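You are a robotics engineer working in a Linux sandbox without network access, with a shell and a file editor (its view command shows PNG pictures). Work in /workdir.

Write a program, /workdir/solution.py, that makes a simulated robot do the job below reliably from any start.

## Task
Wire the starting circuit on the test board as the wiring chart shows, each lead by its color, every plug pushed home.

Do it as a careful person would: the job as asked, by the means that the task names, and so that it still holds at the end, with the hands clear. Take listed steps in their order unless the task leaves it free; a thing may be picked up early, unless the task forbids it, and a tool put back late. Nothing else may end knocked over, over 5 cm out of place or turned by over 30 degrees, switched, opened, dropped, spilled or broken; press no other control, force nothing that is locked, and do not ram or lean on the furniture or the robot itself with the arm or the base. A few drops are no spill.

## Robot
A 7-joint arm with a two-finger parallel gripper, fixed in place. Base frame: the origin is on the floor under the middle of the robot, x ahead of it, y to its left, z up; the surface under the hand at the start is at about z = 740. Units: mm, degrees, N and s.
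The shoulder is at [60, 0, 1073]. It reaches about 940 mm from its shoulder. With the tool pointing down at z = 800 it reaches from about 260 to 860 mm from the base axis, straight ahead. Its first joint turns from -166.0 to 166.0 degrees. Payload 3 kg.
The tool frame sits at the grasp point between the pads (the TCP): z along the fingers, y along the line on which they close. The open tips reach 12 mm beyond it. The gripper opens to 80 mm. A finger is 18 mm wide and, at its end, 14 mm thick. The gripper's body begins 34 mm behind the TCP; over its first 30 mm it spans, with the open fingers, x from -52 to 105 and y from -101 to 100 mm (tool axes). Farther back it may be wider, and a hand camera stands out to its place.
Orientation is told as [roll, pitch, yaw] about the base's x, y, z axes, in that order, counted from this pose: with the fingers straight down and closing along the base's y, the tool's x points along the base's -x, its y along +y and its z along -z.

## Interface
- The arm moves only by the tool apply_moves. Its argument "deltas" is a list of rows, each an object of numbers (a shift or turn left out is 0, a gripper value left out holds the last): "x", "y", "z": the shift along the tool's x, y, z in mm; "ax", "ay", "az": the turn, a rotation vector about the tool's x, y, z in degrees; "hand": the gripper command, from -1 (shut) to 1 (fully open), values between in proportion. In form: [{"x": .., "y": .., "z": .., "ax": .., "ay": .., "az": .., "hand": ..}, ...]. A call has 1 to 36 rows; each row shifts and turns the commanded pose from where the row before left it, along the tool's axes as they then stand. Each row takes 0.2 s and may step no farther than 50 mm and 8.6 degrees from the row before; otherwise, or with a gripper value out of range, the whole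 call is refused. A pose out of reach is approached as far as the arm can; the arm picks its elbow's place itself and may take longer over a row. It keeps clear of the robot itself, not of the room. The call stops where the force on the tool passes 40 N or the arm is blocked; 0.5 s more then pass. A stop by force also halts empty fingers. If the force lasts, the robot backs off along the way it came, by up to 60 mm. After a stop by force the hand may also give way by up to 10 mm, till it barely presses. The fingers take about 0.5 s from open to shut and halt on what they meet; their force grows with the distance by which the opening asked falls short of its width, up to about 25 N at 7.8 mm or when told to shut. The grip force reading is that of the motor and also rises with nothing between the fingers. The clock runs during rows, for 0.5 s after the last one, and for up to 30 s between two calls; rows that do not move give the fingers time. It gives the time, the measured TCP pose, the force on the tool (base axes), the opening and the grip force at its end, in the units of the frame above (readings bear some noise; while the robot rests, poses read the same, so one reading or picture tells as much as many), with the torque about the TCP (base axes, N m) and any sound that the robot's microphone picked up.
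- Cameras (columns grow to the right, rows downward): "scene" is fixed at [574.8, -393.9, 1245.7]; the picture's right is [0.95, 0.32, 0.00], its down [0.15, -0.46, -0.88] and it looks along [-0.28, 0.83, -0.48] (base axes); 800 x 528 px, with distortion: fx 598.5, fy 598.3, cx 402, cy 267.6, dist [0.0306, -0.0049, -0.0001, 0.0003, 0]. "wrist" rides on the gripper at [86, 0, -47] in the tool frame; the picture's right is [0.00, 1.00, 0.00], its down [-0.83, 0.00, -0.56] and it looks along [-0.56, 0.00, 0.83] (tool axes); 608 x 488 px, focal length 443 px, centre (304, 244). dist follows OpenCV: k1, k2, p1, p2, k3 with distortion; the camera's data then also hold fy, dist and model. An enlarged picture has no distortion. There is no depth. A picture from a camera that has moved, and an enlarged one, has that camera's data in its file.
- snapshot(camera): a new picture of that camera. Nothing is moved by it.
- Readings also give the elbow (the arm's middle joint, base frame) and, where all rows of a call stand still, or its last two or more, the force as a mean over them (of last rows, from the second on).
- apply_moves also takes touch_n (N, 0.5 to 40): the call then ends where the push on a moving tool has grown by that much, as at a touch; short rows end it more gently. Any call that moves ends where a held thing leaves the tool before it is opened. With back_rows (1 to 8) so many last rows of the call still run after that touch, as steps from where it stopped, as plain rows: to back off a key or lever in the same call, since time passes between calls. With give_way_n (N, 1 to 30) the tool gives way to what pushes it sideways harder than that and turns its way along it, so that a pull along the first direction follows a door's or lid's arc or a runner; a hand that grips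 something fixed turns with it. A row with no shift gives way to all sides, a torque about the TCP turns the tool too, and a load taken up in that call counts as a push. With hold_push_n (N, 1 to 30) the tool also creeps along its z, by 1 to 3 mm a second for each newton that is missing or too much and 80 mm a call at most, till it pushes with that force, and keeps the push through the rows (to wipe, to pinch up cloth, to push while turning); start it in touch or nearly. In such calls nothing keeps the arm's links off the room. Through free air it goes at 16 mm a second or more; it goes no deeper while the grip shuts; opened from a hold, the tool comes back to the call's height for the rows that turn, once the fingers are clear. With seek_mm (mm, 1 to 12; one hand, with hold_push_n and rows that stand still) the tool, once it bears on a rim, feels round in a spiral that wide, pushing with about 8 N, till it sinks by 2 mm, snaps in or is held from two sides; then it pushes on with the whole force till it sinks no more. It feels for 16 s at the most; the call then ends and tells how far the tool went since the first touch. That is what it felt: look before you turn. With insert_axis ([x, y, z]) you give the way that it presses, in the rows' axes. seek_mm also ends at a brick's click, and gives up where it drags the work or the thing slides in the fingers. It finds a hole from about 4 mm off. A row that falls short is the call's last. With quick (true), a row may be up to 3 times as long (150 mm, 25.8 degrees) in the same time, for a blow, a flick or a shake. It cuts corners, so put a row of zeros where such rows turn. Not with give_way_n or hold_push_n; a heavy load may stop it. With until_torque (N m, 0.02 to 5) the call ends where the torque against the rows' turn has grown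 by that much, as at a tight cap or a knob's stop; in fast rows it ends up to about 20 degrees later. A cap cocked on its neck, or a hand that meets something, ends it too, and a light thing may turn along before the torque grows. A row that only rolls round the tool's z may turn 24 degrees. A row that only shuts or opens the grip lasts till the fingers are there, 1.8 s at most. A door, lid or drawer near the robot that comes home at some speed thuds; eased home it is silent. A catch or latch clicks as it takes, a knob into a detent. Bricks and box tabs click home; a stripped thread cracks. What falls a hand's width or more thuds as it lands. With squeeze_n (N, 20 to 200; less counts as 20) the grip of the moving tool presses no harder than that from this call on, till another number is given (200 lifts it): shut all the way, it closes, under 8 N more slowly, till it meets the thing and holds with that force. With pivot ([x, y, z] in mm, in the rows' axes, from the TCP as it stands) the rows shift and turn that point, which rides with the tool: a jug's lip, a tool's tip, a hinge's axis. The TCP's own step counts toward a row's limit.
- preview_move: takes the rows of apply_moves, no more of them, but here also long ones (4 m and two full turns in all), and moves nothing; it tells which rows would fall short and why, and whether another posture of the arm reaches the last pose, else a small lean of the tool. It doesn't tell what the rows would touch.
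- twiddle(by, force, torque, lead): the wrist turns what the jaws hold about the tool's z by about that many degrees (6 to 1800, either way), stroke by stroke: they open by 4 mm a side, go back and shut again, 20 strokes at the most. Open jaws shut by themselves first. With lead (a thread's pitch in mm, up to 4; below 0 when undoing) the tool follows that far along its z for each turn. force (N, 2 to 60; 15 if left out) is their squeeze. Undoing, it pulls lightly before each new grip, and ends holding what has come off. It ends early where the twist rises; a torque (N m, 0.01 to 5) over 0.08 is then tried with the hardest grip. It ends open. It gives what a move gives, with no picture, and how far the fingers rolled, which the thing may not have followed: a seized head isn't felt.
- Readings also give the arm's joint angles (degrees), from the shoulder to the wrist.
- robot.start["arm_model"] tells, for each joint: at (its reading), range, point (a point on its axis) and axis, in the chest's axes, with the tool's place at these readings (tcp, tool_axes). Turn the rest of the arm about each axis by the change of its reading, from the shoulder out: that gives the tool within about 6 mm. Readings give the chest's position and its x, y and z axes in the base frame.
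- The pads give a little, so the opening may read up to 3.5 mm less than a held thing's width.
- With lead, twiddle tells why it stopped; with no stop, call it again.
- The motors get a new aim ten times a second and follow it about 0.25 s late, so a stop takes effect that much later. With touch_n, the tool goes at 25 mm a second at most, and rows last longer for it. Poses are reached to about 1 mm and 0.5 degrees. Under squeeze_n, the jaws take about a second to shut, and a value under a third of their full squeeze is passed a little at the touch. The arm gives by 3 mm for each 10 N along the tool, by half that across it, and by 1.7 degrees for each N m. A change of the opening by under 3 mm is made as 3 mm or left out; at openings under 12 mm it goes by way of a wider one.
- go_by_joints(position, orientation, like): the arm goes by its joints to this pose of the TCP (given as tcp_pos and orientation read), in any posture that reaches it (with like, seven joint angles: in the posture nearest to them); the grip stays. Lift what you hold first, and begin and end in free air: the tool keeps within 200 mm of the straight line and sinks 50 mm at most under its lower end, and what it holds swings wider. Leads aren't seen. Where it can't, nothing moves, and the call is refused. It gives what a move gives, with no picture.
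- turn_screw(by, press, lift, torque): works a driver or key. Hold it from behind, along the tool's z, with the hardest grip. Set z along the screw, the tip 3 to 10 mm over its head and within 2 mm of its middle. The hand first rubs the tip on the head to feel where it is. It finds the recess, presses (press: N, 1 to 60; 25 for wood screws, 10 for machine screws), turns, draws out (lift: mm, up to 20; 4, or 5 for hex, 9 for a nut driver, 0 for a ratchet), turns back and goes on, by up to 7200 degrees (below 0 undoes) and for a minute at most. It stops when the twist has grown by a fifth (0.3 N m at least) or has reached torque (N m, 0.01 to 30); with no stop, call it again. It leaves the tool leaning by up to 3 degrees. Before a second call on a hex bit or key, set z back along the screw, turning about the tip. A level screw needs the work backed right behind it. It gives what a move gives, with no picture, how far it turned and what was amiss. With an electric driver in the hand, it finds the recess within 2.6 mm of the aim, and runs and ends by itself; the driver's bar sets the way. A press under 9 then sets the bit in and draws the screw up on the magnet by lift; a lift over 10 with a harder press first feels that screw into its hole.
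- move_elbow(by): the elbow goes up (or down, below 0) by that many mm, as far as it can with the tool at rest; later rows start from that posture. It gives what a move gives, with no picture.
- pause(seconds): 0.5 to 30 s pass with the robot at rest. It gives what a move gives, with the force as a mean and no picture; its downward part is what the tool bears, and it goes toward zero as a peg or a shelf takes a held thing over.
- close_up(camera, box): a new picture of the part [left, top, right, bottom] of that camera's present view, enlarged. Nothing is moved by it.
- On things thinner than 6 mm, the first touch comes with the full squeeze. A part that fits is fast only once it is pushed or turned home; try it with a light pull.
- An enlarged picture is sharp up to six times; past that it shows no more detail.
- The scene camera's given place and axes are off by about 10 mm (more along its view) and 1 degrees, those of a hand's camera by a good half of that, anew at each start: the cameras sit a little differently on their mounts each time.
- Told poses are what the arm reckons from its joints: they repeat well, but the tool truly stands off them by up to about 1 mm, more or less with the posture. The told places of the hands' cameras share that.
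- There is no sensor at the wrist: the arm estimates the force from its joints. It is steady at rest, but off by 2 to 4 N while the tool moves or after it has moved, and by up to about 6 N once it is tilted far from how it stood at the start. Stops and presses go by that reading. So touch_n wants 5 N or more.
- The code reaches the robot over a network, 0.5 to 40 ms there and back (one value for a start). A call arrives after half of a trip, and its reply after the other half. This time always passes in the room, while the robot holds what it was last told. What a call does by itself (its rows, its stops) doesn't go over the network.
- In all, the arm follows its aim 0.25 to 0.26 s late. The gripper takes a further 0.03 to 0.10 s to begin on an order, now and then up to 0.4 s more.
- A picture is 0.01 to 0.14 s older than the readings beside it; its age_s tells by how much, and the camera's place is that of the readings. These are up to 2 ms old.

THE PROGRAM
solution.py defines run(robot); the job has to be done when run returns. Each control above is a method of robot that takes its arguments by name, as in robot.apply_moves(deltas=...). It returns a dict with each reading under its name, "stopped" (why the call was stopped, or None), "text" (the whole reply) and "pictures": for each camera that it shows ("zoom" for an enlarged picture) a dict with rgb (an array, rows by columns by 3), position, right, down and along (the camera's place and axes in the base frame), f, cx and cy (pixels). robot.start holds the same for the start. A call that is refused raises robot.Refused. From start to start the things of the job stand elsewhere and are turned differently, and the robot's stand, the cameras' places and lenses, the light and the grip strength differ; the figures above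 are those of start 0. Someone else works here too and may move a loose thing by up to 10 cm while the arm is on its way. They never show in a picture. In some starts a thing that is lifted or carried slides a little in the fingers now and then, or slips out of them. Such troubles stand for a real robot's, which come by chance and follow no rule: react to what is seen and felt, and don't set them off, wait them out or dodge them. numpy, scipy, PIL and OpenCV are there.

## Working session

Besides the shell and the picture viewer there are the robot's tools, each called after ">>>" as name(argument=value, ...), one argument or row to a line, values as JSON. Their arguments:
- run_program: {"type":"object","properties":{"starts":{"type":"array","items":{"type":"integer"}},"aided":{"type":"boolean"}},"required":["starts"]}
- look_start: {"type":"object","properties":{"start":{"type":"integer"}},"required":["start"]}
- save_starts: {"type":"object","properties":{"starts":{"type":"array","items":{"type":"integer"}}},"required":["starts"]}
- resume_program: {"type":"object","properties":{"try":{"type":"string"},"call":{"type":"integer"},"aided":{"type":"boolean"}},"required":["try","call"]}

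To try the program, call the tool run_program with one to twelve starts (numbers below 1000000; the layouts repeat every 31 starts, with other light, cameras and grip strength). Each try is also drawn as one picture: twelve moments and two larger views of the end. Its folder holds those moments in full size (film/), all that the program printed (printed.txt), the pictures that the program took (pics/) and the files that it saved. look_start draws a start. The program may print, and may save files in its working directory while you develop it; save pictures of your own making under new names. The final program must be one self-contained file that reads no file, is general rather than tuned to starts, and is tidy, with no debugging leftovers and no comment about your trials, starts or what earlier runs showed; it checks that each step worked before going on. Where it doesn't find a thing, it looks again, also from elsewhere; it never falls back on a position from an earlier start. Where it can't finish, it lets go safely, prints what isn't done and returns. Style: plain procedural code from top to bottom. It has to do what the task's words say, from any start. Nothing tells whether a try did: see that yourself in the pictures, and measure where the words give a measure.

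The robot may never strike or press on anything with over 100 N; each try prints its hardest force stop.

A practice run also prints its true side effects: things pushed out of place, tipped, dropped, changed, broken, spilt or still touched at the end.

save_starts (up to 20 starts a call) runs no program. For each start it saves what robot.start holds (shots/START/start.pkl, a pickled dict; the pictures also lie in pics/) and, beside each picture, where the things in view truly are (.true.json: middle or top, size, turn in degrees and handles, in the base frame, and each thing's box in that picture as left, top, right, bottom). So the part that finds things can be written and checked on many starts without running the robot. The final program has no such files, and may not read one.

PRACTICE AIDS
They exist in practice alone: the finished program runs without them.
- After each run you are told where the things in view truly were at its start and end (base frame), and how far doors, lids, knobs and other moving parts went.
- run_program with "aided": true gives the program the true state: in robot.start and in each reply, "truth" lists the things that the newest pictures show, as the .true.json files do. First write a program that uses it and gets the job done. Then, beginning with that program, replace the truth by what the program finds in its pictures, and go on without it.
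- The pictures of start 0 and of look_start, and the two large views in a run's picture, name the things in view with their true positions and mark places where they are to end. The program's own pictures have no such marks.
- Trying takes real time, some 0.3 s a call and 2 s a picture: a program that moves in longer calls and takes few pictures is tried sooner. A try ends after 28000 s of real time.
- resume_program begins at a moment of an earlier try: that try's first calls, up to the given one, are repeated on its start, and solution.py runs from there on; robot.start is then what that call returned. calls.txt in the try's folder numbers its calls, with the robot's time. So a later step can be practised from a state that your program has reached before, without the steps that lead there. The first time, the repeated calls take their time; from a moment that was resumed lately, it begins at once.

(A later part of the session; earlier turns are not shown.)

>>> run_program(
  starts=[82,83,84,85,86,87,88,89,90,91,92],
)

```text
start 82: the program ran to its end; ended at 1490 s after 1051 calls; force stops 0; side effects: none; picture: runs/062_start82/film.png
truly, at the start (base frame, mm): red jumper lead middle [130.0, 653.0, 744.0]; red bullet plug middle [7.0, 623.0, 746.0], turned -66.0 degrees; red bullet plug middle [23.0, 580.0, 746.0], turned -65.0 degrees; white jumper lead middle [710.0, 288.0, 743.0]; white bullet plug middle [586.0, 256.0, 746.0], turned -65.0 degrees; white bullet plug middle [605.0, 216.0, 746.0], turned -65.0 degrees; yellow jumper lead middle [132.0, 681.0, 743.0]; yellow bullet plug middle [74.0, 567.0, 746.0], turned -19.0 degrees; yellow bullet plug middle [115.0, 554.0, 746.0], turned -18.0 degrees; green jumper lead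 middle [84.0, 772.0, 743.0]; green bullet plug middle [-38.0, 737.0, 746.0], turned -65.0 degrees; green bullet plug middle [-19.0, 697.0, 746.0], turned -64.0 degrees; black jumper lead middle [417.0, 277.0, 743.0]; black bullet plug middle [298.0, 227.0, 746.0], turned -37.0 degrees; black bullet plug middle [334.0, 201.0, 746.0], turned -37.0 degrees
truly, at the end (base frame, mm): red jumper lead middle [256.0, 474.0, 847.0]; red bullet plug middle [283.0, 574.0, 813.0], turned -45.0 degrees; red bullet plug middle [207.0, 523.0, 790.0], turned 154.0 degrees; white jumper lead middle [353.0, 483.0, 808.0]; white bullet plug middle [237.0, 493.0, 791.0], turned 0.0 degrees; white bullet plug middle [366.0, 364.0, 791.0], turned -19.0 degrees; yellow jumper lead middle [337.0, 416.0, 819.0]; yellow bullet plug middle [286.0, 443.0, 791.0], turned 40.0 degrees; yellow bullet plug middle [395.0, 335.0, 791.0], turned -87.0 degrees; green jumper lead middle [353.0, 388.0, 806.0]; green bullet plug middle [316.0, 414.0, 791.0], turned 56.0 degrees; green bullet plug middle [403.0, 454.0, 797.0], turned 126.0 degrees; black jumper lead middle [333.0, 452.0, 852.0]; black bullet plug middle [433.0, 424.0, 797.0], turned 124.0 degrees; black bullet plug middle [313.0, 545.0, 813.0], turned -30.0 degrees; wiring chart middle [575.0, 691.0, 873.0], turned -47.0 degrees
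All five leads are wired and every plug is home.

start 83: the program ran to its end; ended at 1047 s after 714 calls; force stops 0; side effects: none; picture: runs/062_start83/film.png
truly, at the start (base frame, mm): red jumper lead middle [241.0, 600.0, 743.0]; red bullet plug middle [125.0, 546.0, 746.0], turned -55.0 degrees; red bullet plug middle [150.0, 510.0, 746.0], turned -55.0 degrees; white jumper lead middle [725.0, 107.0, 743.0]; white bullet plug middle [603.0, 68.0, 746.0], turned -62.0 degrees; white bullet plug middle [624.0, 29.0, 746.0], turned -62.0 degrees; yellow jumper lead middle [207.0, 449.0, 743.0]; yellow bullet plug middle [152.0, 334.0, 746.0], turned -16.0 degrees; yellow bullet plug middle [194.0, 322.0, 746.0], turned -16.0 degrees; green jumper lead middle [59.0, 590.0, 743.0]; green bullet plug middle [-7.0, 480.0, 746.0], turned -21.0 degrees; green bullet plug middle [35.0, 465.0, 746.0], turned -21.0 degrees; black jumper lead middle [488.0, 143.0, 743.0]; black bullet plug middle [386.0, 66.0, 746.0], turned -15.0 degrees; black bullet plug middle [429.0, 55.0, 746.0], turned -15.0 degrees
truly, at the end (base frame, mm): red jumper lead middle [263.0, 433.0, 837.0]; red bullet plug middle [354.0, 433.0, 813.0], turned 35.0 degrees; red bullet plug middle [278.0, 381.0, 791.0], turned 155.0 degrees; white jumper lead middle [354.0, 281.0, 805.0]; white bullet plug middle [436.0, 223.0, 791.0], turned -24.0 degrees; white bullet plug middle [308.0, 351.0, 790.0], turned -90.0 degrees; yellow jumper lead middle [367.0, 222.0, 798.0]; yellow bullet plug middle [466.0, 193.0, 791.0], turned -14.0 degrees; yellow bullet plug middle [357.0, 302.0, 791.0], turned -139.0 degrees; green jumper lead middle [408.0, 245.0, 802.0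]; green bullet plug middle [387.0, 272.0, 791.0], turned -34.0 degrees; green bullet plug middle [474.0, 313.0, 797.0], turned 125.0 degrees; black jumper lead middle [399.0, 314.0, 847.0]; black bullet plug middle [503.0, 283.0, 797.0], turned 125.0 degrees; black bullet plug middle [383.0, 403.0, 813.0], turned -30.0 degrees; wiring chart middle [594.0, 545.0, 873.0], turned -36.0 degrees
All five leads are wired and every plug is home.

start 84: the program ran to its end; ended at 1018 s after 663 calls; force stops 0; side effects: none; picture: runs/062_start84/film.png
truly, at the start (base frame, mm): red jumper lead middle [113.0, 519.0, 743.0]; red bullet plug middle [27.0, 425.0, 746.0], turned -32.0 degrees; red bullet plug middle [64.0, 401.0, 746.0], turned -32.0 degrees; white jumper lead middle [766.0, 116.0, 743.0]; white bullet plug middle [638.0, 112.0, 746.0], turned -78.0 degrees; white bullet plug middle [647.0, 69.0, 746.0], turned -78.0 degrees; yellow jumper lead middle [264.0, 597.0, 743.0]; yellow bullet plug middle [170.0, 511.0, 746.0], turned -38.0 degrees; green jumper lead middle [85.0, 647.0, 743.0]; green bullet plug middle [-8.0, 559.0, 746.0], turned -37.0 degrees; green bullet plug middle [28.0, 533.0, 746.0], turned -37.0 degrees; black jumper lead middle [546.0, 196.0, 743.0]; black bullet plug middle [460.0, 102.0, 746.0], turned -33.0 degrees; black bullet plug middle [497.0, 79.0, 746.0], turned -33.0 degrees; wiring chart middle [628.0, 543.0, 873.0], turned -36.0 degrees
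truly, at the end (base frame, mm): red jumper lead middle [290.0, 370.0, 871.0]; red bullet plug middle [318.0, 468.0, 813.0], turned -54.0 degrees; red bullet plug middle [243.0, 417.0, 791.0], turned 155.0 degrees; white jumper lead middle [393.0, 378.0, 823.0]; white bullet plug middle [273.0, 387.0, 791.0], turned 0.0 degrees; white bullet plug middle [401.0, 258.0, 791.0], turned -24.0 degrees; yellow jumper lead middle [354.0, 288.0, 822.0]; yellow bullet plug middle [431.0, 228.0, 791.0], turned 75.0 degrees; yellow bullet plug middle [322.0, 337.0, 791.0], turned -50.0 degrees; green jumper lead middle [389.0, 271.0, 808.0]; green bullet plug middle [351.0, 308.0, 791.0], turned -35.0 degrees; green bullet plug middle [438.0, 348.0, 797.0], turned 162.0 degrees; black jumper lead middle [368.0, 337.0, 849.0]; black bullet plug middle [348.0, 439.0, 813.0], turned 60.0 degrees; black bullet plug middle [468.0, 318.0, 797.0], turned 125.0 degrees; wiring chart middle [628.0, 543.0, 873.0], turned -36.0 degrees
All five leads are wired and every plug is home.

start 85: the program ran to its end; ended at 1326 s after 905 calls; force stops 0; side effects: none; picture: runs/062_start85/film.png
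truly, at the start (base frame, mm): red jumper lead middle [251.0, 503.0, 743.0]; red bullet plug middle [142.0, 466.0, 746.0], turned -81.0 degrees; red bullet plug middle [149.0, 423.0, 746.0], turned -81.0 degrees; white jumper lead middle [818.0, 154.0, 743.0]; white bullet plug middle [728.0, 64.0, 746.0], turned -35.0 degrees; white bullet plug middle [764.0, 39.0, 746.0], turned -35.0 degrees; yellow jumper lead middle [339.0, 518.0, 743.0]; yellow bullet plug middle [245.0, 431.0, 746.0], turned -38.0 degrees; yellow bullet plug middle [280.0, 404.0, 746.0], turned -38.0 degrees; green jumper lead middle [143.0, 606.0, 743.0]; green bullet plug middle [54.0, 514.0, 746.0], turned -34.0 degrees; green bullet plug middle [90.0, 490.0, 746.0], turned -34.0 degrees; black jumper lead middle [597.0, 136.0, 743.0]; black bullet plug middle [471.0, 126.0, 746.0], turned -59.0 degrees; black bullet plug middle [494.0, 88.0, 746.0], turned -59.0 degrees; wiring chart middle [676.0, 456.0, 873.0], turned -47.0 degrees
truly, at the end (base frame, mm): red jumper lead middle [344.0, 451.0, 853.0]; red bullet plug middle [424.0, 433.0, 813.0], turned 0.0 degrees; red bullet plug middle [349.0, 381.0, 791.0], turned 155.0 degrees; white jumper lead middle [399.0, 262.0, 797.0]; white bullet plug middle [378.0, 351.0, 790.0], turned -78.0 degrees; white bullet plug middle [507.0, 223.0, 791.0], turned -15.0 degrees; yellow jumper lead middle [441.0, 217.0, 818.0]; yellow bullet plug middle [428.0, 302.0, 791.0], turned 40.0 degrees; yellow bullet plug middle [537.0, 193.0, 791.0], turned -25.0 degrees; green jumper lead middle [488.0, 224.0, 813.0]; green bullet plug middle [544.0, 312.0, 797.0], turned 81.0 degrees; green bullet plug middle [457.0, 272.0, 791.0], turned 145.0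 degrees; black jumper lead middle [519.0, 318.0, 829.0]; black bullet plug middle [454.0, 403.0, 813.0], turned -89.0 degrees; black bullet plug middle [574.0, 283.0, 797.0], turned -9.0 degrees; wiring chart middle [676.0, 456.0, 873.0], turned -47.0 degrees
All five leads are wired and every plug is home.

start 86: the program ran to its end; ended at 1008 s after 664 calls; force stops 0; side effects: none; picture: runs/062_start86/film.png
truly, at the start (base frame, mm): red jumper lead middle [147.0, 574.0, 743.0]; red bullet plug middle [40.0, 504.0, 746.0], turned -47.0 degrees; red bullet plug middle [71.0, 472.0, 746.0], turned -47.0 degrees; white jumper lead middle [612.0, 179.0, 743.0]; white bullet plug middle [529.0, 83.0, 746.0], turned -31.0 degrees; white bullet plug middle [566.0, 60.0, 746.0], turned -31.0 degrees; yellow jumper lead middle [220.0, 471.0, 743.0]; yellow bullet plug middle [158.0, 380.0, 746.0], turned -49.0 degrees; yellow bullet plug middle [187.0, 347.0, 746.0], turned -49.0 degrees; green jumper lead middle [130.0, 653.0, 743.0]; green bullet plug middle [8.0, 616.0, 746.0], turned -63.0 degrees; green bullet plug middle [28.0, 576.0, 746.0], turned -63.0 degrees; black jumper lead middle [509.0, 204.0, 743.0]; black bullet plug middle [389.0, 160.0, 746.0], turned -60.0 degrees; black bullet plug middle [412.0, 122.0, 746.0], turned -60.0 degrees
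truly, at the end (base frame, mm): red jumper lead middle [326.0, 404.0, 867.0]; red bullet plug middle [353.0, 503.0, 813.0], turned -45.0 degrees; red bullet plug middle [278.0, 452.0, 791.0], turned 155.0 degrees; white jumper lead middle [348.0, 326.0, 799.0]; white bullet plug middle [436.0, 293.0, 791.0], turned -25.0 degrees; white bullet plug middle [308.0, 422.0, 791.0], turned -89.0 degrees; yellow jumper lead middle [349.0, 304.0, 812.0]; yellow bullet plug middle [357.0, 373.0, 791.0], turned -50.0 degrees; yellow bullet plug middle [466.0, 264.0, 791.0], turned -26.0 degrees; green jumper lead middle [401.0, 312.0, 802.0]; green bullet plug middle [387.0, 343.0, 791.0], turned 55.0 degrees; green bullet plug middle [474.0, 383.0, 797.0], turned 154.0 degrees; black jumper lead middle [403.0, 370.0, 852.0]; black bullet plug middle [383.0, 474.0, 813.0], turned 61.0 degrees; black bullet plug middle [503.0, 354.0, 797.0], turned 160.0 degrees; wiring chart middle [634.0, 539.0, 873.0], turned -61.0 degrees
All five leads are wired and every plug is home.

start 87: the program ran to its end; ended at 1074 s after 714 calls; force stops 0; side effects: none; picture: runs/062_start87/film.png
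truly, at the start (base frame, mm): red jumper lead middle [207.0, 564.0, 743.0]; red bullet plug middle [106.0, 485.0, 746.0], turned -42.0 degrees; red bullet plug middle [139.0, 455.0, 746.0], turned -42.0 degrees; white jumper lead middle [521.0, 98.0, 743.0]; white bullet plug middle [398.0, 56.0, 746.0], turned -49.0 degrees; white bullet plug middle [426.0, 23.0, 746.0], turned -49.0 degrees; yellow jumper lead middle [222.0, 413.0, 743.0]; yellow bullet plug middle [130.0, 335.0, 746.0], turned -53.0 degrees; yellow bullet plug middle [157.0, 300.0, 746.0], turned -53.0 degrees; green jumper lead middle [83.0, 496.0, 743.0]; green bullet plug middle [73.0, 419.0, 746.0], turned -54.0 degrees; green bullet plug middle [99.0, 383.0, 746.0], turned -54.0 degrees; black jumper lead middle [645.0, 216.0, 743.0]; black bullet plug middle [574.0, 153.0, 746.0], turned -26.0 degrees; black bullet plug middle [614.0, 133.0, 746.0], turned -26.0 degrees; wiring chart middle [664.0, 456.0, 873.0], turned -60.0 degrees
truly, at the end (base frame, mm): red jumper lead middle [323.0, 337.0, 835.0]; red bullet plug middle [278.0, 381.0, 791.0], turned 155.0 degrees; red bullet plug middle [354.0, 433.0, 813.0], turned -135.0 degrees; white jumper lead middle [342.0, 261.0, 801.0]; white bullet plug middle [436.0, 223.0, 791.0], turned -24.0 degrees; white bullet plug middle [308.0, 351.0, 791.0], turned -90.0 degrees; yellow jumper lead middle [386.0, 276.0, 820.0]; yellow bullet plug middle [466.0, 193.0, 791.0], turned -24.0 degrees; yellow bullet plug middle [357.0, 302.0, 791.0], turned -140.0 degrees; green jumper lead middle [428.0, 226.0, 812.0]; green bullet plug middle [387.0, 272.0, 791.0], turned 145.0 degrees; green bullet plug middle [474.0, 313.0, 797.0], turned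 100.0 degrees; black jumper lead middle [452.0, 311.0, 835.0]; black bullet plug middle [383.0, 403.0, 813.0], turned 60.0 degrees; black bullet plug middle [504.0, 283.0, 797.0], turned 150.0 degrees; wiring chart middle [664.0, 456.0, 873.0], turned -60.0 degrees
All five leads are wired and every plug is home.

start 88: the program ran to its end; ended at 1360 s after 924 calls; force stops 0; side effects: none; picture: runs/062_start88/film.png
truly, at the start (base frame, mm): red jumper lead middle [166.0, 466.0, 743.0]; red bullet plug middle [70.0, 382.0, 746.0], turned -39.0 degrees; red bullet plug middle [105.0, 355.0, 746.0], turned -39.0 degrees; white jumper lead middle [563.0, 84.0, 743.0]; white bullet plug middle [475.0, -9.0, 746.0], turned -33.0 degrees; white bullet plug middle [512.0, -33.0, 746.0], turned -34.0 degrees; yellow jumper lead middle [227.0, 419.0, 748.0]; yellow bullet plug middle [156.0, 314.0, 746.0], turned -21.0 degrees; yellow bullet plug middle [197.0, 299.0, 746.0], turned -21.0 degrees; green jumper lead middle [26.0, 654.0, 743.0]; green bullet plug middle [-12.0, 532.0, 746.0], turned -7.0 degrees; green bullet plug middle [32.0, 527.0, 746.0], turned -7.0 degrees; black jumper lead middle [578.0, 149.0, 744.0]; black bullet plug middle [459.0, 102.0, 746.0], turned -59.0 degrees; black bullet plug middle [482.0, 65.0, 746.0], turned -59.0 degrees; wiring chart middle [625.0, 432.0, 873.0], turned -52.0 degrees
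truly, at the end (base frame, mm): red jumper lead middle [269.0, 383.0, 839.0]; red bullet plug middle [354.0, 433.0, 813.0], turned -19.0 degrees; red bullet plug middle [278.0, 381.0, 791.0], turned -116.0 degrees; white jumper lead middle [411.0, 323.0, 817.0]; white bullet plug middle [308.0, 351.0, 791.0], turned 0.0 degrees; white bullet plug middle [436.0, 223.0, 791.0], turned -25.0 degrees; yellow jumper lead middle [358.0, 221.0, 805.0]; yellow bullet plug middle [466.0, 193.0, 791.0], turned 22.0 degrees; yellow bullet plug middle [357.0, 302.0, 791.0], turned -141.0 degrees; green jumper lead middle [455.0, 229.0, 821.0]; green bullet plug middle [387.0, 272.0, 791.0], turned 56.0 degrees; green bullet plug middle [474.0, 313.0, 797.0], turned 79.0 degrees; black jumper lead middle [401.0, 325.0, 843.0]; black bullet plug middle [384.0, 403.0, 813.0], turned -5.0 degrees; black bullet plug middle [504.0, 283.0, 797.0], turned 70.0 degrees; wiring chart middle [625.0, 432.0, 873.0], turned -52.0 degrees
All five leads are wired and every plug is home.

start 89: the program ran to its end; ended at 993 s after 676 calls; force stops 0; side effects: none; picture: runs/062_start89/film.png
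truly, at the start (base frame, mm): red jumper lead middle [185.0, 621.0, 743.0]; red bullet plug middle [74.0, 558.0, 746.0], turned -51.0 degrees; red bullet plug middle [100.0, 525.0, 746.0], turned -50.0 degrees; white jumper lead middle [556.0, 190.0, 743.0]; white bullet plug middle [509.0, 71.0, 746.0], turned -11.0 degrees; white bullet plug middle [552.0, 62.0, 746.0], turned -11.0 degrees; yellow jumper lead middle [220.0, 568.0, 744.0]; yellow bullet plug middle [130.0, 479.0, 746.0], turned -36.0 degrees; yellow bullet plug middle [159.0, 456.0, 746.0], turned -37.0 degrees; green jumper lead middle [150.0, 658.0, 744.0]; green bullet plug middle [21.0, 653.0, 746.0], turned -79.0 degrees; green bullet plug middle [33.0, 612.0, 746.0], turned -75.0 degrees; black jumper lead middle [521.0, 199.0, 745.0]; black bullet plug middle [393.0, 184.0, 746.0], turned -70.0 degrees; black bullet plug middle [408.0, 142.0, 746.0], turned -70.0 degrees
truly, at the end (base frame, mm): red jumper lead middle [266.0, 466.0, 815.0]; red bullet plug middle [278.0, 452.0, 791.0], turned -26.0 degrees; red bullet plug middle [354.0, 503.0, 813.0], turned -100.0 degrees; white jumper lead middle [351.0, 351.0, 807.0]; white bullet plug middle [436.0, 293.0, 791.0], turned -24.0 degrees; white bullet plug middle [308.0, 422.0, 791.0], turned -90.0 degrees; yellow jumper lead middle [417.0, 347.0, 806.0]; yellow bullet plug middle [466.0, 264.0, 791.0], turned -15.0 degrees; yellow bullet plug middle [357.0, 373.0, 791.0], turned -50.0 degrees; green jumper lead middle [421.0, 301.0, 817.0]; green bullet plug middle [474.0, 383.0, 797.0], turned -34.0 degrees; green bullet plug middle [387.0, 343.0, 791.0], turned 145.0 degrees; black jumper lead middle [413.0, 381.0, 843.0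]; black bullet plug middle [503.0, 354.0, 797.0], turned 84.0 degrees; black bullet plug middle [383.0, 474.0, 813.0], turned -100.0 degrees; wiring chart middle [508.0, 618.0, 873.0], turned -50.0 degrees
All five leads are wired and every plug is home.

start 90: the program ran to its end; ended at 1349 s after 883 calls; force stops 0; side effects: none; picture: runs/062_start90/film.png
truly, at the start (base frame, mm): red jumper lead middle [197.0, 497.0, 743.0]; red bullet plug middle [125.0, 395.0, 746.0], turned -31.0 degrees; red bullet plug middle [163.0, 373.0, 746.0], turned -31.0 degrees; white jumper lead middle [762.0, 227.0, 743.0]; white bullet plug middle [665.0, 145.0, 746.0], turned -40.0 degrees; white bullet plug middle [699.0, 117.0, 746.0], turned -40.0 degrees; yellow jumper lead middle [335.0, 564.0, 743.0]; yellow bullet plug middle [230.0, 492.0, 746.0], turned -45.0 degrees; yellow bullet plug middle [261.0, 460.0, 746.0], turned -45.0 degrees; green jumper lead middle [122.0, 707.0, 743.0]; green bullet plug middle [83.0, 585.0, 746.0], turned -8.0 degrees; green bullet plug middle [127.0, 579.0, 746.0], turned -8.0 degrees; black jumper lead middle [550.0, 159.0, 743.0]; black bullet plug middle [422.0, 172.0, 746.0], turned -73.0 degrees; black bullet plug middle [435.0, 130.0, 746.0], turned -73.0 degrees
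truly, at the end (base frame, mm): red jumper lead middle [298.0, 466.0, 848.0]; red bullet plug middle [389.0, 468.0, 813.0], turned 35.0 degrees; red bullet plug middle [313.0, 417.0, 791.0], turned 155.0 degrees; white jumper lead middle [466.0, 370.0, 814.0]; white bullet plug middle [343.0, 387.0, 791.0], turned 1.0 degrees; white bullet plug middle [472.0, 258.0, 791.0], turned -24.0 degrees; yellow jumper lead middle [408.0, 260.0, 802.0]; yellow bullet plug middle [501.0, 228.0, 791.0], turned -24.0 degrees; yellow bullet plug middle [392.0, 337.0, 790.0], turned -140.0 degrees; green jumper lead middle [404.0, 335.0, 809.0]; green bullet plug middle [509.0, 348.0, 797.0], turned 125.0 degrees; green bullet plug middle [422.0, 308.0, 791.0], turned -35.0 degrees; black jumper lead middle [488.0, 362.0, 831.0]; black bullet plug middle [419.0, 439.0, 813.0], turned -30.0 degrees; black bullet plug middle [539.0, 318.0, 797.0], turned 50.0 degrees; wiring chart middle [570.0, 627.0, 873.0], turned -35.0 degrees
All five leads are wired and every plug is home.

start 91: the program ran to its end; ended at 1299 s after 892 calls; force stops 0; side effects: none; picture: runs/062_start91/film.png
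truly, at the start (base frame, mm): red jumper lead middle [668.0, 305.0, 743.0]; red bullet plug middle [544.0, 276.0, 746.0], turned -67.0 degrees; red bullet plug middle [561.0, 235.0, 746.0], turned -67.0 degrees; white jumper lead middle [652.0, -409.0, 743.0]; white bullet plug middle [528.0, -382.0, 746.0], turned -92.0 degrees; white bullet plug middle [526.0, -426.0, 746.0], turned -92.0 degrees; yellow jumper lead middle [584.0, 132.0, 743.0]; yellow bullet plug middle [482.0, 147.0, 746.0], turned -120.0 degrees; yellow bullet plug middle [460.0, 109.0, 746.0], turned -120.0 degrees; green jumper lead middle [571.0, 270.0, 747.0]; green bullet plug middle [445.0, 276.0, 746.0], turned -83.0 degrees; green bullet plug middle [451.0, 232.0, 746.0], turned -83.0 degrees; black jumper lead middle [718.0, -338.0, 743.0]; black bullet plug middle [606.0, -277.0, 746.0], turned -108.0 degrees; black bullet plug middle [592.0, -319.0, 746.0], turned -108.0 degrees
truly, at the end (base frame, mm): red jumper lead middle [566.0, 6.0, 867.0]; red bullet plug middle [656.0, 56.0, 813.0], turned -95.0 degrees; red bullet plug middle [566.0, 73.0, 791.0], turned 110.0 degrees; white jumper lead middle [515.0, -57.0, 819.0]; white bullet plug middle [566.0, -151.0, 791.0], turned -146.0 degrees; white bullet plug middle [566.0, 31.0, 791.0], turned 140.0 degrees; yellow jumper lead middle [505.0, -113.0, 831.0]; yellow bullet plug middle [566.0, -39.0, 791.0], turned 85.0 degrees; yellow bullet plug middle [566.0, -193.0, 791.0], turned 50.0 degrees; green jumper lead middle [575.0, -50.0, 810.0]; green bullet plug middle [656.0, -114.0, 797.0], turned 86.0 degrees; green bullet plug middle [566.0, -81.0, 791.0], turned -80.0 degrees; black jumper lead middle [641.0, -78.0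, 820.0]; black bullet plug middle [656.0, 14.0, 813.0], turned -75.0 degrees; black bullet plug middle [656.0, -156.0, 797.0], turned -5.0 degrees; wiring chart middle [918.0, -40.0, 873.0], turned -83.0 degrees
All five leads are wired and every plug is home.

start 92: the program ran to its end; ended at 1003 s after 678 calls; force stops 0; side effects: none; picture: runs/062_start92/film.png
truly, at the start (base frame, mm): red jumper lead middle [577.0, -217.0, 743.0]; red bullet plug middle [555.0, -94.0, 746.0], turned -164.0 degrees; red bullet plug middle [513.0, -106.0, 746.0], turned -164.0 degrees; white jumper lead middle [125.0, -621.0, 743.0]; white bullet plug middle [54.0, -515.0, 746.0], turned -137.0 degrees; white bullet plug middle [22.0, -545.0, 746.0], turned -137.0 degrees; yellow jumper lead middle [497.0, -160.0, 743.0]; yellow bullet plug middle [414.0, -63.0, 746.0], turned -130.0 degrees; yellow bullet plug middle [386.0, -96.0, 746.0], turned -130.0 degrees; green jumper lead middle [606.0, -6.0, 743.0]; green bullet plug middle [536.0, 100.0, 746.0], turned -137.0 degrees; green bullet plug middle [504.0, 70.0, 746.0], turned -137.0 degrees; black jumper lead middle [160.0, -473.0, 743.0]; black bullet plug middle [68.0, -382.0, 746.0], turned -121.0 degrees; black bullet plug middle [46.0, -420.0, 746.0], turned -121.0 degrees; wiring chart middle [534.0, -523.0, 873.0], turned -128.0 degrees
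truly, at the end (base frame, mm): red jumper lead middle [343.0, -249.0, 891.0]; red bullet plug middle [433.0, -283.0, 812.0], turned -147.0 degrees; red bullet plug middle [381.0, -207.0, 791.0], turned 65.0 degrees; white jumper lead middle [291.0, -292.0, 811.0]; white bullet plug middle [223.0, -366.0, 791.0], turned -115.0 degrees; white bullet plug middle [351.0, -237.0, 791.0], turned 180.0 degrees; yellow jumper lead middle [235.0, -290.0, 799.0]; yellow bullet plug middle [193.0, -395.0, 791.0], turned -110.0 degrees; yellow bullet plug middle [302.0, -286.0, 791.0], turned 40.0 degrees; green jumper lead middle [236.0, -343.0, 805.0]; green bullet plug middle [272.0, -316.0, 791.0], turned -35.0 degrees; green bullet plug middle [312.0, -403.0, 797.0], turned 60.0 degrees; black jumper lead middle [302.0, -334.0, 846.0]; black bullet plug middle [403.0, -313.0, 813.0], turned -31.0 degrees; black bullet plug middle [283.0, -433.0, 797.0], turned 35.0 degrees; wiring chart middle [534.0, -523.0, 873.0], turned -128.0 degrees
All five leads are wired and every plug is home.
```

```bash
cd /workdir; python res.py 062
```

```text
 82  WA W!+0 W!+0 GA G!+2 Gjr+no G!+0[F][hook] Yjr+noA Yjr+noA Y!+1 Y!+1[F][hook] R!+0 R!+1 BA B!+0 B.!+0 C(1.4) Cc(3.2) C OK
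 83  W!+1 W!+1 G!+0 Gjr+0 YA Y!+2 Ys Y!+1 R....!+1 R!+2 BA B..jr+2 B!+0 C OK
 84  WA W!+1 W!+1 G!+0 G!+0[F][hook] YA Y!+1 Y!+0[F][hook] R!+1 R!+0 B!+0 B.jr+0 C OK
 85  WA W!+1 W!+1[F][hook][F][hook][F][hook][F][hook] G!+0 Gs G!+1 YA Y!+1 Y!+0 R!+0 R!+1 BA Bjr+noA B!+0 Bs B!+0 C(0.4)(1.8) C OK
 86  W!+2 W!+0 G!+1 Gs G!+1 YA Y!+1 Y!+1 R!+1 R!+1 BA Bjr+0 B!+0 C OK
 87  W!+0 W!+1 G!+0 Gs G!+0 YA Y!+0 Yjr+0 RcA R..!+0 R!+0 BA B!+0 B!+0 C OK
 88  W!+1 W!+0 G..!+0 G........ G!+0 YA Y!+0[F][hook] Y!+1 R........A R........A R!+0 R..!+1 BA B!+0 Bjr+0 C OK
 89  W!+1 W!+0 G!+0 Gs G!+0 Y!+1 Y!+0 RA R!+0 R..!+0 BccA B!+1 B!+0 C OK
 90  WA W!+0 W..!+0 GA G.jr+0 Gs G....jr+0[F][hook] YA Y!+2 Y!+1 R!+0 Rjr+0 BA Bjr+noA Bjr+1 Bs B!+0 C OK
 91  WA W!+0 W!+1 GA G.!+0 Gs G.!+0 YA Y..!+1 Y!+0 Rjr+0 R!+0 BA B.jr+noA B..!+0 Bs B...jr+0 C OK
 92  W!+1 W!+0 G!+1 G!+0 Y!+1 Ys Ys Y!+1 R!+1 R!+1 BA Bjr+1 B!+0 C OK
```

```bash
cd /workdir; grep -E "^(== wire|plan|high|hold|probe|   scene|aside)" runs/062_start88/log.txt | sed -E 's/ +/ /g' | cut -c1-150 | awk '/wire green/,/wire black/' | grep -v "^high" | head -90; head -12 runs/062_start88/log.txt | cut -c1-200 | grep -v "   mv"
```

```text
== wire green ['BLADE OUT', 'SOLENOID COIL'] [0, 0] t 234.5
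plan SOLENOID COIL 30.0 -25.0
hold 0.9599999785423279 [19.62, 1.3, -9.5, 2.0] low 0.9599999785423279 [19.62, 1.3, -9.5, 2.0]
 scene 4 hover SOLENOID COIL
probe [-1.8, 0.46, 12.76] asked 6.32 [-2.6, 2.8, 18.3]
probe [0.63, -0.13, 13.76] asked 5.24 [-1.3, -0.9, 17.7]
probe [-2.51, 0.8, -0.24] asked 15.34 snap [-3.6, 3.5, 10.8]
== wire green ['BLADE OUT'] [0] t 318.3
plan BLADE OUT 100.0 12.89
hold 0.9900000095367432 [19.54, 1.3, -9.5, 0.0] low 0.8399999737739563 [19.2, 0.6, -9.5, 0.0]
 scene 5 hover BLADE OUT
probe [-0.34, 0.66, 12.94] asked 6.3 [-4.5, -3.3, 20.1]
probe [-2.21, -0.16, 13.84] asked 5.06 [-2.4, -2.3, 18.4]
probe [2.26, -0.08, 13.74] asked 4.16 [-3.2, -2.0, 15.8]
probe [0.52, -1.43, 13.94] asked 4.16 [-2.6, -0.8, 15.8]
probe [-4.1, 0.11, 13.94] asked 4.06 [-4.3, -3.0, 21.4]
probe [1.08, 0.55, 13.44] asked 4.06 [-1.7, -2.5, 12.4]
probe [4.79, -0.4, 13.64] asked 4.06 [-2.3, -2.6, 16.4]
probe [-6.54, 0.07, 13.44] asked 4.06 [-1.9, -1.7, 10.7]
== wire green ['BLADE OUT'] [0] t 428.9
plan BLADE OUT 100.0 10.89
hold 1.0 [19.62, 1.2, -9.5, 4.0] low 1.0 [19.62, 1.2, -9.5, 4.0]
 scene 6 hover BLADE OUT
probe [-1.16, 1.57, 0.26] asked 15.04 snap [-7.5, -3.2, 11.6]
 scene 7 done
== wire yellow ['BLADE IN', 'BRAKE OUT'] [0, 0] t 503.2
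aside (0, 0) ([-315.0, 75.0, 6.0], 45)
== wire yellow ['BLADE IN', 'BRAKE OUT'] [0, 0] t 552.4
plan BRAKE OUT -70.0 10.0
hold 0.8199999928474426 [18.6, 1.0, -9.5, 0.0] low 0.8199999928474426 [18.6, 1.0, -9.5, 0.0]
 scene 8 hover BRAKE OUT
probe [0.11, 0.02, 0.78] asked 17.42 snap [-5.8, -1.4, 13.5]
 scene 9 hooked
== wire yellow ['BLADE IN'] [0] t 633.7
plan BLADE IN 85.0 15.35
hold 0.9900000095367432 [19.5, 1.3, -9.5, 4.0] low 0.9900000095367432 [19.5, 1.3, -9.5, 4.0]
 scene 10 hover BLADE IN
probe [-1.91, 1.5, 0.58] asked 15.32 snap [-7.6, -2.1, 13.0]
 scene 11 done
== wire red ['KEY B', 'BATTERY +'] [0, 0] t 705.3
plan KEY B 110.0 -160.0
hold 1.0 [19.94, 1.5, -9.5, 2.0] low 1.0 [19.94, 1.5, -9.5, 2.0]
 scene 12 hover KEY B
probe [-1.48, 0.82, 13.84] asked 4.32 [-2.4, -3.7, 16.8]
probe [-3.06, 0.17, 14.04] asked 4.16 [0.8, -2.6, 15.8]
probe [0.68, -0.27, 14.04] asked 3.96 [-0.5, -3.1, 13.3]
probe [-4.92, -0.55, 14.14] asked 3.96 [-0.3, -2.9, 14.9]
probe [2.67, 0.42, 13.94] asked 3.86 [-0.5, -3.4, 16.4]
probe [-1.35, -0.9, 14.04] asked 3.86 [-1.1, -0.6, 12.7]
probe [-6.37, 0.21, 14.14] asked 3.86 [-0.4, -3.6, 15.3]
probe [5.16, -0.2, 13.84] asked 3.86 [-1.0, -4.7, 13.6]
aside (0, 49.0) ([-450.0, -120.0, 6.0], -135)
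== wire red ['KEY B', 'BATTERY +'] [0, 0] t 825.7
plan KEY B 125.0 -160.0
hold 0.9900000095367432 [19.74, 1.3, -9.5, 4.0] low 0.9900000095367432 [19.74, 1.3, -9.5, 4.0]
 scene 13 hover KEY B
probe [-2.06, -0.15, 13.84] asked 4.38 [-0.9, -6.3, 16.3]
probe [-4.13, 0.09, 13.74] asked 4.16 [-3.0, -4.3, 14.9]
probe [0.57, -0.09, 13.94] asked 4.16 [-1.6, -4.1, 16.2]
probe [-6.17, -0.44, 13.84] asked 4.06 [0.4, -3.7, 11.8]
probe [-1.4, -0.43, 14.04] asked 4.06 [-3.0, -3.8, 15.3]
probe [3.17, -0.45, 13.54] asked 3.96 [-2.1, -6.7, 14.2]
probe [-0.78, 1.2, 13.64] asked 3.96 [-0.7, -4.0, 15.0]
probe [-7.78, 0.08, 13.84] asked 3.96 [-2.6, -3.8, 16.5]
aside (0, 49.0) ([-480.0, -90.0, 6.0], -150)
== wire red ['KEY B', 'BATTERY +'] [0, 0] t 940.3
plan KEY B 110.0 -160.0
hold 1.0 [20.14, 1.3, -9.5, 0.0] low 1.0 [20.14, 1.3, -9.5, 0.0]
 scene 14 hover KEY B
probe [-0.51, 1.84, 0.24] asked 15.16 snap [-5.6, -2.6, 14.8]
== wire red ['BATTERY +'] [0] t 1014.8
plan BATTERY + 115.0 15.42
hold 0.949999988079071 [20.38, 0.7, -9.5, 0.0] low 0.949999988079071 [20.38, 0.7, -9.5, 0.0]
 scene 15 hover BATTERY +
probe [-0.01, -0.71, 13.8] asked 4.3 [-2.2, -2.4, 13.9]
probe [-1.22, -0.61, 13.9] asked 4.2 [-2.2, -4.1, 14.4]
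probe [0.68, 1.46, 0.9] asked 15.3 snap [-1.5, -2.6, 11.7]
 scene 16 done
== wire black ['SOLENOID GND', 'BATTERY -'] [0, 0] t 1104.4
   pic 1
board 0.79 [405.0, 325.0, 740.0, -45.0]
   pic 2
rings 10 [404.45, 318.64, 740.55, -45.27] [-0.0, -0.16, 12.6, -0.1, 0.26, 0.02]
```

```bash
cd /workdir && grep -v -E "^   (pic|zoom|step|plug)" runs/062_start85/log.txt | awk '/^further/{c++} c==2' | head -36 | cut -c1-175
```

```text
further 1.0     snap   
   mv t=250.3 n=1 [-86.1, -36.5, 64.0] sw 142 tilt -41 F [0.4, 0.6, 1.9] w 23.6 [-5, 46, 46, 114, -9, 67, -137]  
   mv t=254.9 n=21 [-47.6, 9.3, 131.3] sw 146 tilt -41 F [-2.5, -0.6, -2.3] w 23.6 [-6, 45, 48, 103, -7, 79, -138]  stopped in row 9: the force on the tool changed by as much 
hooked [-118.41, -74.62, 149.03] -48
   scene 3 hooked
   mv t=257.7 n=10 [-71.0, -19.2, 91.7] sw 144 tilt -41 F [0.5, -0.6, 2.2] w 23.6 [-6, 45, 47, 110, -9, 72, -137]  
   mv t=262.0 n=18 [-117.5, -74.8, 147.9] sw 143 tilt -48 F [2.5, -1.1, -3.7] w 23.6 [-11, 38, 56, 119, -1, 78, -139]  
   mv t=263.2 n=12 [-117.5, -74.7, 149.3] sw 142 tilt -49 F [2.5, -0.8, -3.0] w 23.6 [-12, 38, 56, 119, -1, 78, -139]  stopped in row 2: the force on the tool changed by as mu
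hooked [-148.92, -48.75, 149.03] -48
   scene 4 hooked
   mv t=267.5 n=16 [-70.9, -18.7, 93.2] sw 144 tilt -40 F [0.9, -1.0, 2.6] w 23.6 [-6, 44, 48, 111, -10, 72, -136]  
   mv t=272.0 n=19 [-132.6, -44.4, 139.6] sw 142 tilt -49 F [3.3, -2.5, -2.8] w 23.9 [-6, 44, 54, 112, -3, 80, -137]  stopped in row 18: the force on the tool changed by as mu
hooked [-34.35, 24.55, 124.03] 45
   scene 5 hooked
   mv t=275.9 n=14 [-71.2, -17.5, 94.9] sw 144 tilt -40 F [0.0, -1.5, 1.4] w 23.6 [-6, 45, 48, 110, -10, 72, -136]  
   mv t=282.2 n=29 [-35.2, 25.2, 124.8] sw 142 tilt 45 F [-1.2, 0.9, 2.4] w 23.6 [26, 18, 20, 134, -103, 35, -44]  
   mv t=284.7 n=14 [-33.3, 24.8, 154.1] sw 142 tilt 46 F [-0.9, 1.4, -1.7] w 23.6 [25, 13, 20, 136, -100, 34, -46]  stopped in row 5: the force on the tool changed by as much 
hooked [-85.42, 41.62, 124.03] 45
   scene 6 hooked
   mv t=291.0 n=29 [-71.4, -20.8, 92.4] sw 144 tilt -42 F [-0.1, 0.7, 2.4] w 23.6 [-2, 43, 43, 110, -5, 73, -140]  
   mv t=297.4 n=29 [-86.9, 42.1, 123.9] sw 142 tilt 45 F [-1.8, -0.8, 2.8] w 23.6 [39, 19, 11, 131, -101, 33, -45]  
   mv t=304.0 n=14 [-85.5, 41.9, 274.4] sw 143 tilt 45 F [-1.3, 1.0, 2.6] w 23.6 [37, -1, 13, 136, -73, 31, -74]  
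   scene 7 done
   mv t=304.8 n=1 [-85.8, 42.2, 274.7] sw 142 tilt 45 F [-1.7, 0.5, 2.4] w 23.6 [37, -1, 13, 136, -73, 32, -74]  
   mv t=309.7 n=22 [-330.5, -40.8, 365.6] sw -23 tilt 30 F [-0.4, -0.3, 1.8] w 80.0 [52, 17, 20, 90, 8, 100, 27]  
   mv t=310.4 n=1 [-330.7, -42.3, 366.1] sw -23 tilt 30 F [-0.5, 0.1, 2.3] w 80.0 [52, 17, 20, 91, 8, 100, 27]  
== wire green ['BLADE OUT', 'SOLENOID COIL'] [0, 0] t 311.4
   mv t=313.7 n=1 [-330.7, -42.1, 365.0] sw -23 tilt 30 F [-0.1, -0.1, 2.3] w 80.0 [52, 17, 20, 90, 8, 101, 27]  
   mv t=314.5 n=0 [-330.7, -42.2, 365.0] sw -23 tilt 30 F [-0.1, -0.3, 2.4] w 80.0 [52, 17, 20, 90, 8, 101, 27]  
   mv t=315.8 n=4 [-347.6, -90.6, 245.6] sw -17 tilt 49 F [-0.8, -0.2, 3.1] w 25.6 [54, 30, 22, 92, 7, 105, 22]  
   mv t=317.3 n=5 [-348.0, -89.7, 100.4] sw -17 tilt 49 F [-0.3, -0.3, 1.4] w 25.6 [58, 43, 18, 94, 4, 91, 20]  
   mv t=319.3 n=2 [-401.5, -100.1, 80.7] sw -23 tilt 49 F [0.8, -0.4, 1.6] w 25.6 [61, 48, 19, 89, 5, 90, 24]  
   close 0.8 [-393.91, -145.13, 5.12] -79.29 rise 0.31
   mv t=321.5 n=2 [-394.6, -138.3, 37.7] sw -23 tilt 49 F [0.7, -1.2, 2.6] w 25.6 [62, 48, 20, 97, 5, 82, 23]  
   mv t=322.6 n=3 [-395.2, -139.2, 19.8] sw -23 tilt 49 F [1.0, -0.9, 2.5] w 25.6 [62, 50, 19, 97, 4, 81, 23]  
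   mv t=323.7 n=3 [-395.3, -139.3, 16.0] sw -23 tilt 49 F [1.5, -0.2, 2.9] w 25.6 [62, 51, 19, 96, 4, 80, 23]  
```

```bash
cd /workdir && ls && wc -l src/*.py
```

```text
ba0.py
base.py
chk.py
ed.py
exp.py
final.py
ins.py
jams.py
kin0.py
kin1.py
last.py
last4.py
lg.sh
mkres.py
off.py
ortho0.py
pics
res.py
runs
sc.py
shots
solution.py
src
start0
story.py
t_6.py
t_7.py
t_8.py
t_board.py
t_cable.py
t_cal.py
t_chart.py
t_chart2.py
t_check2.py
t_chk.py
t_close.py
t_close2.py
t_close3.py
t_col.py
t_false.py
t_fit.py
t_head.py
t_hold.py
t_hold2.py
t_hold3.py
t_hold4.py
t_hold5.py
t_ik.py
t_lay.py
t_map.py
t_order.py
t_plug.py
t_prev.py
t_sw.py
tmp
tools.py
tr.sh
truth.py
   60 src/10_head.py
   50 src/15_dbg.py
  107 src/20_geom.py
   49 src/30_board.py
  286 src/40_arm.py
  146 src/45_calib.py
  198 src/50_plugs.py
   52 src/55_hold.py
  234 src/60_plan.py
  430 src/70_act.py
  141 src/80_check.py
   60 src/90_run.py
 1813 total
```

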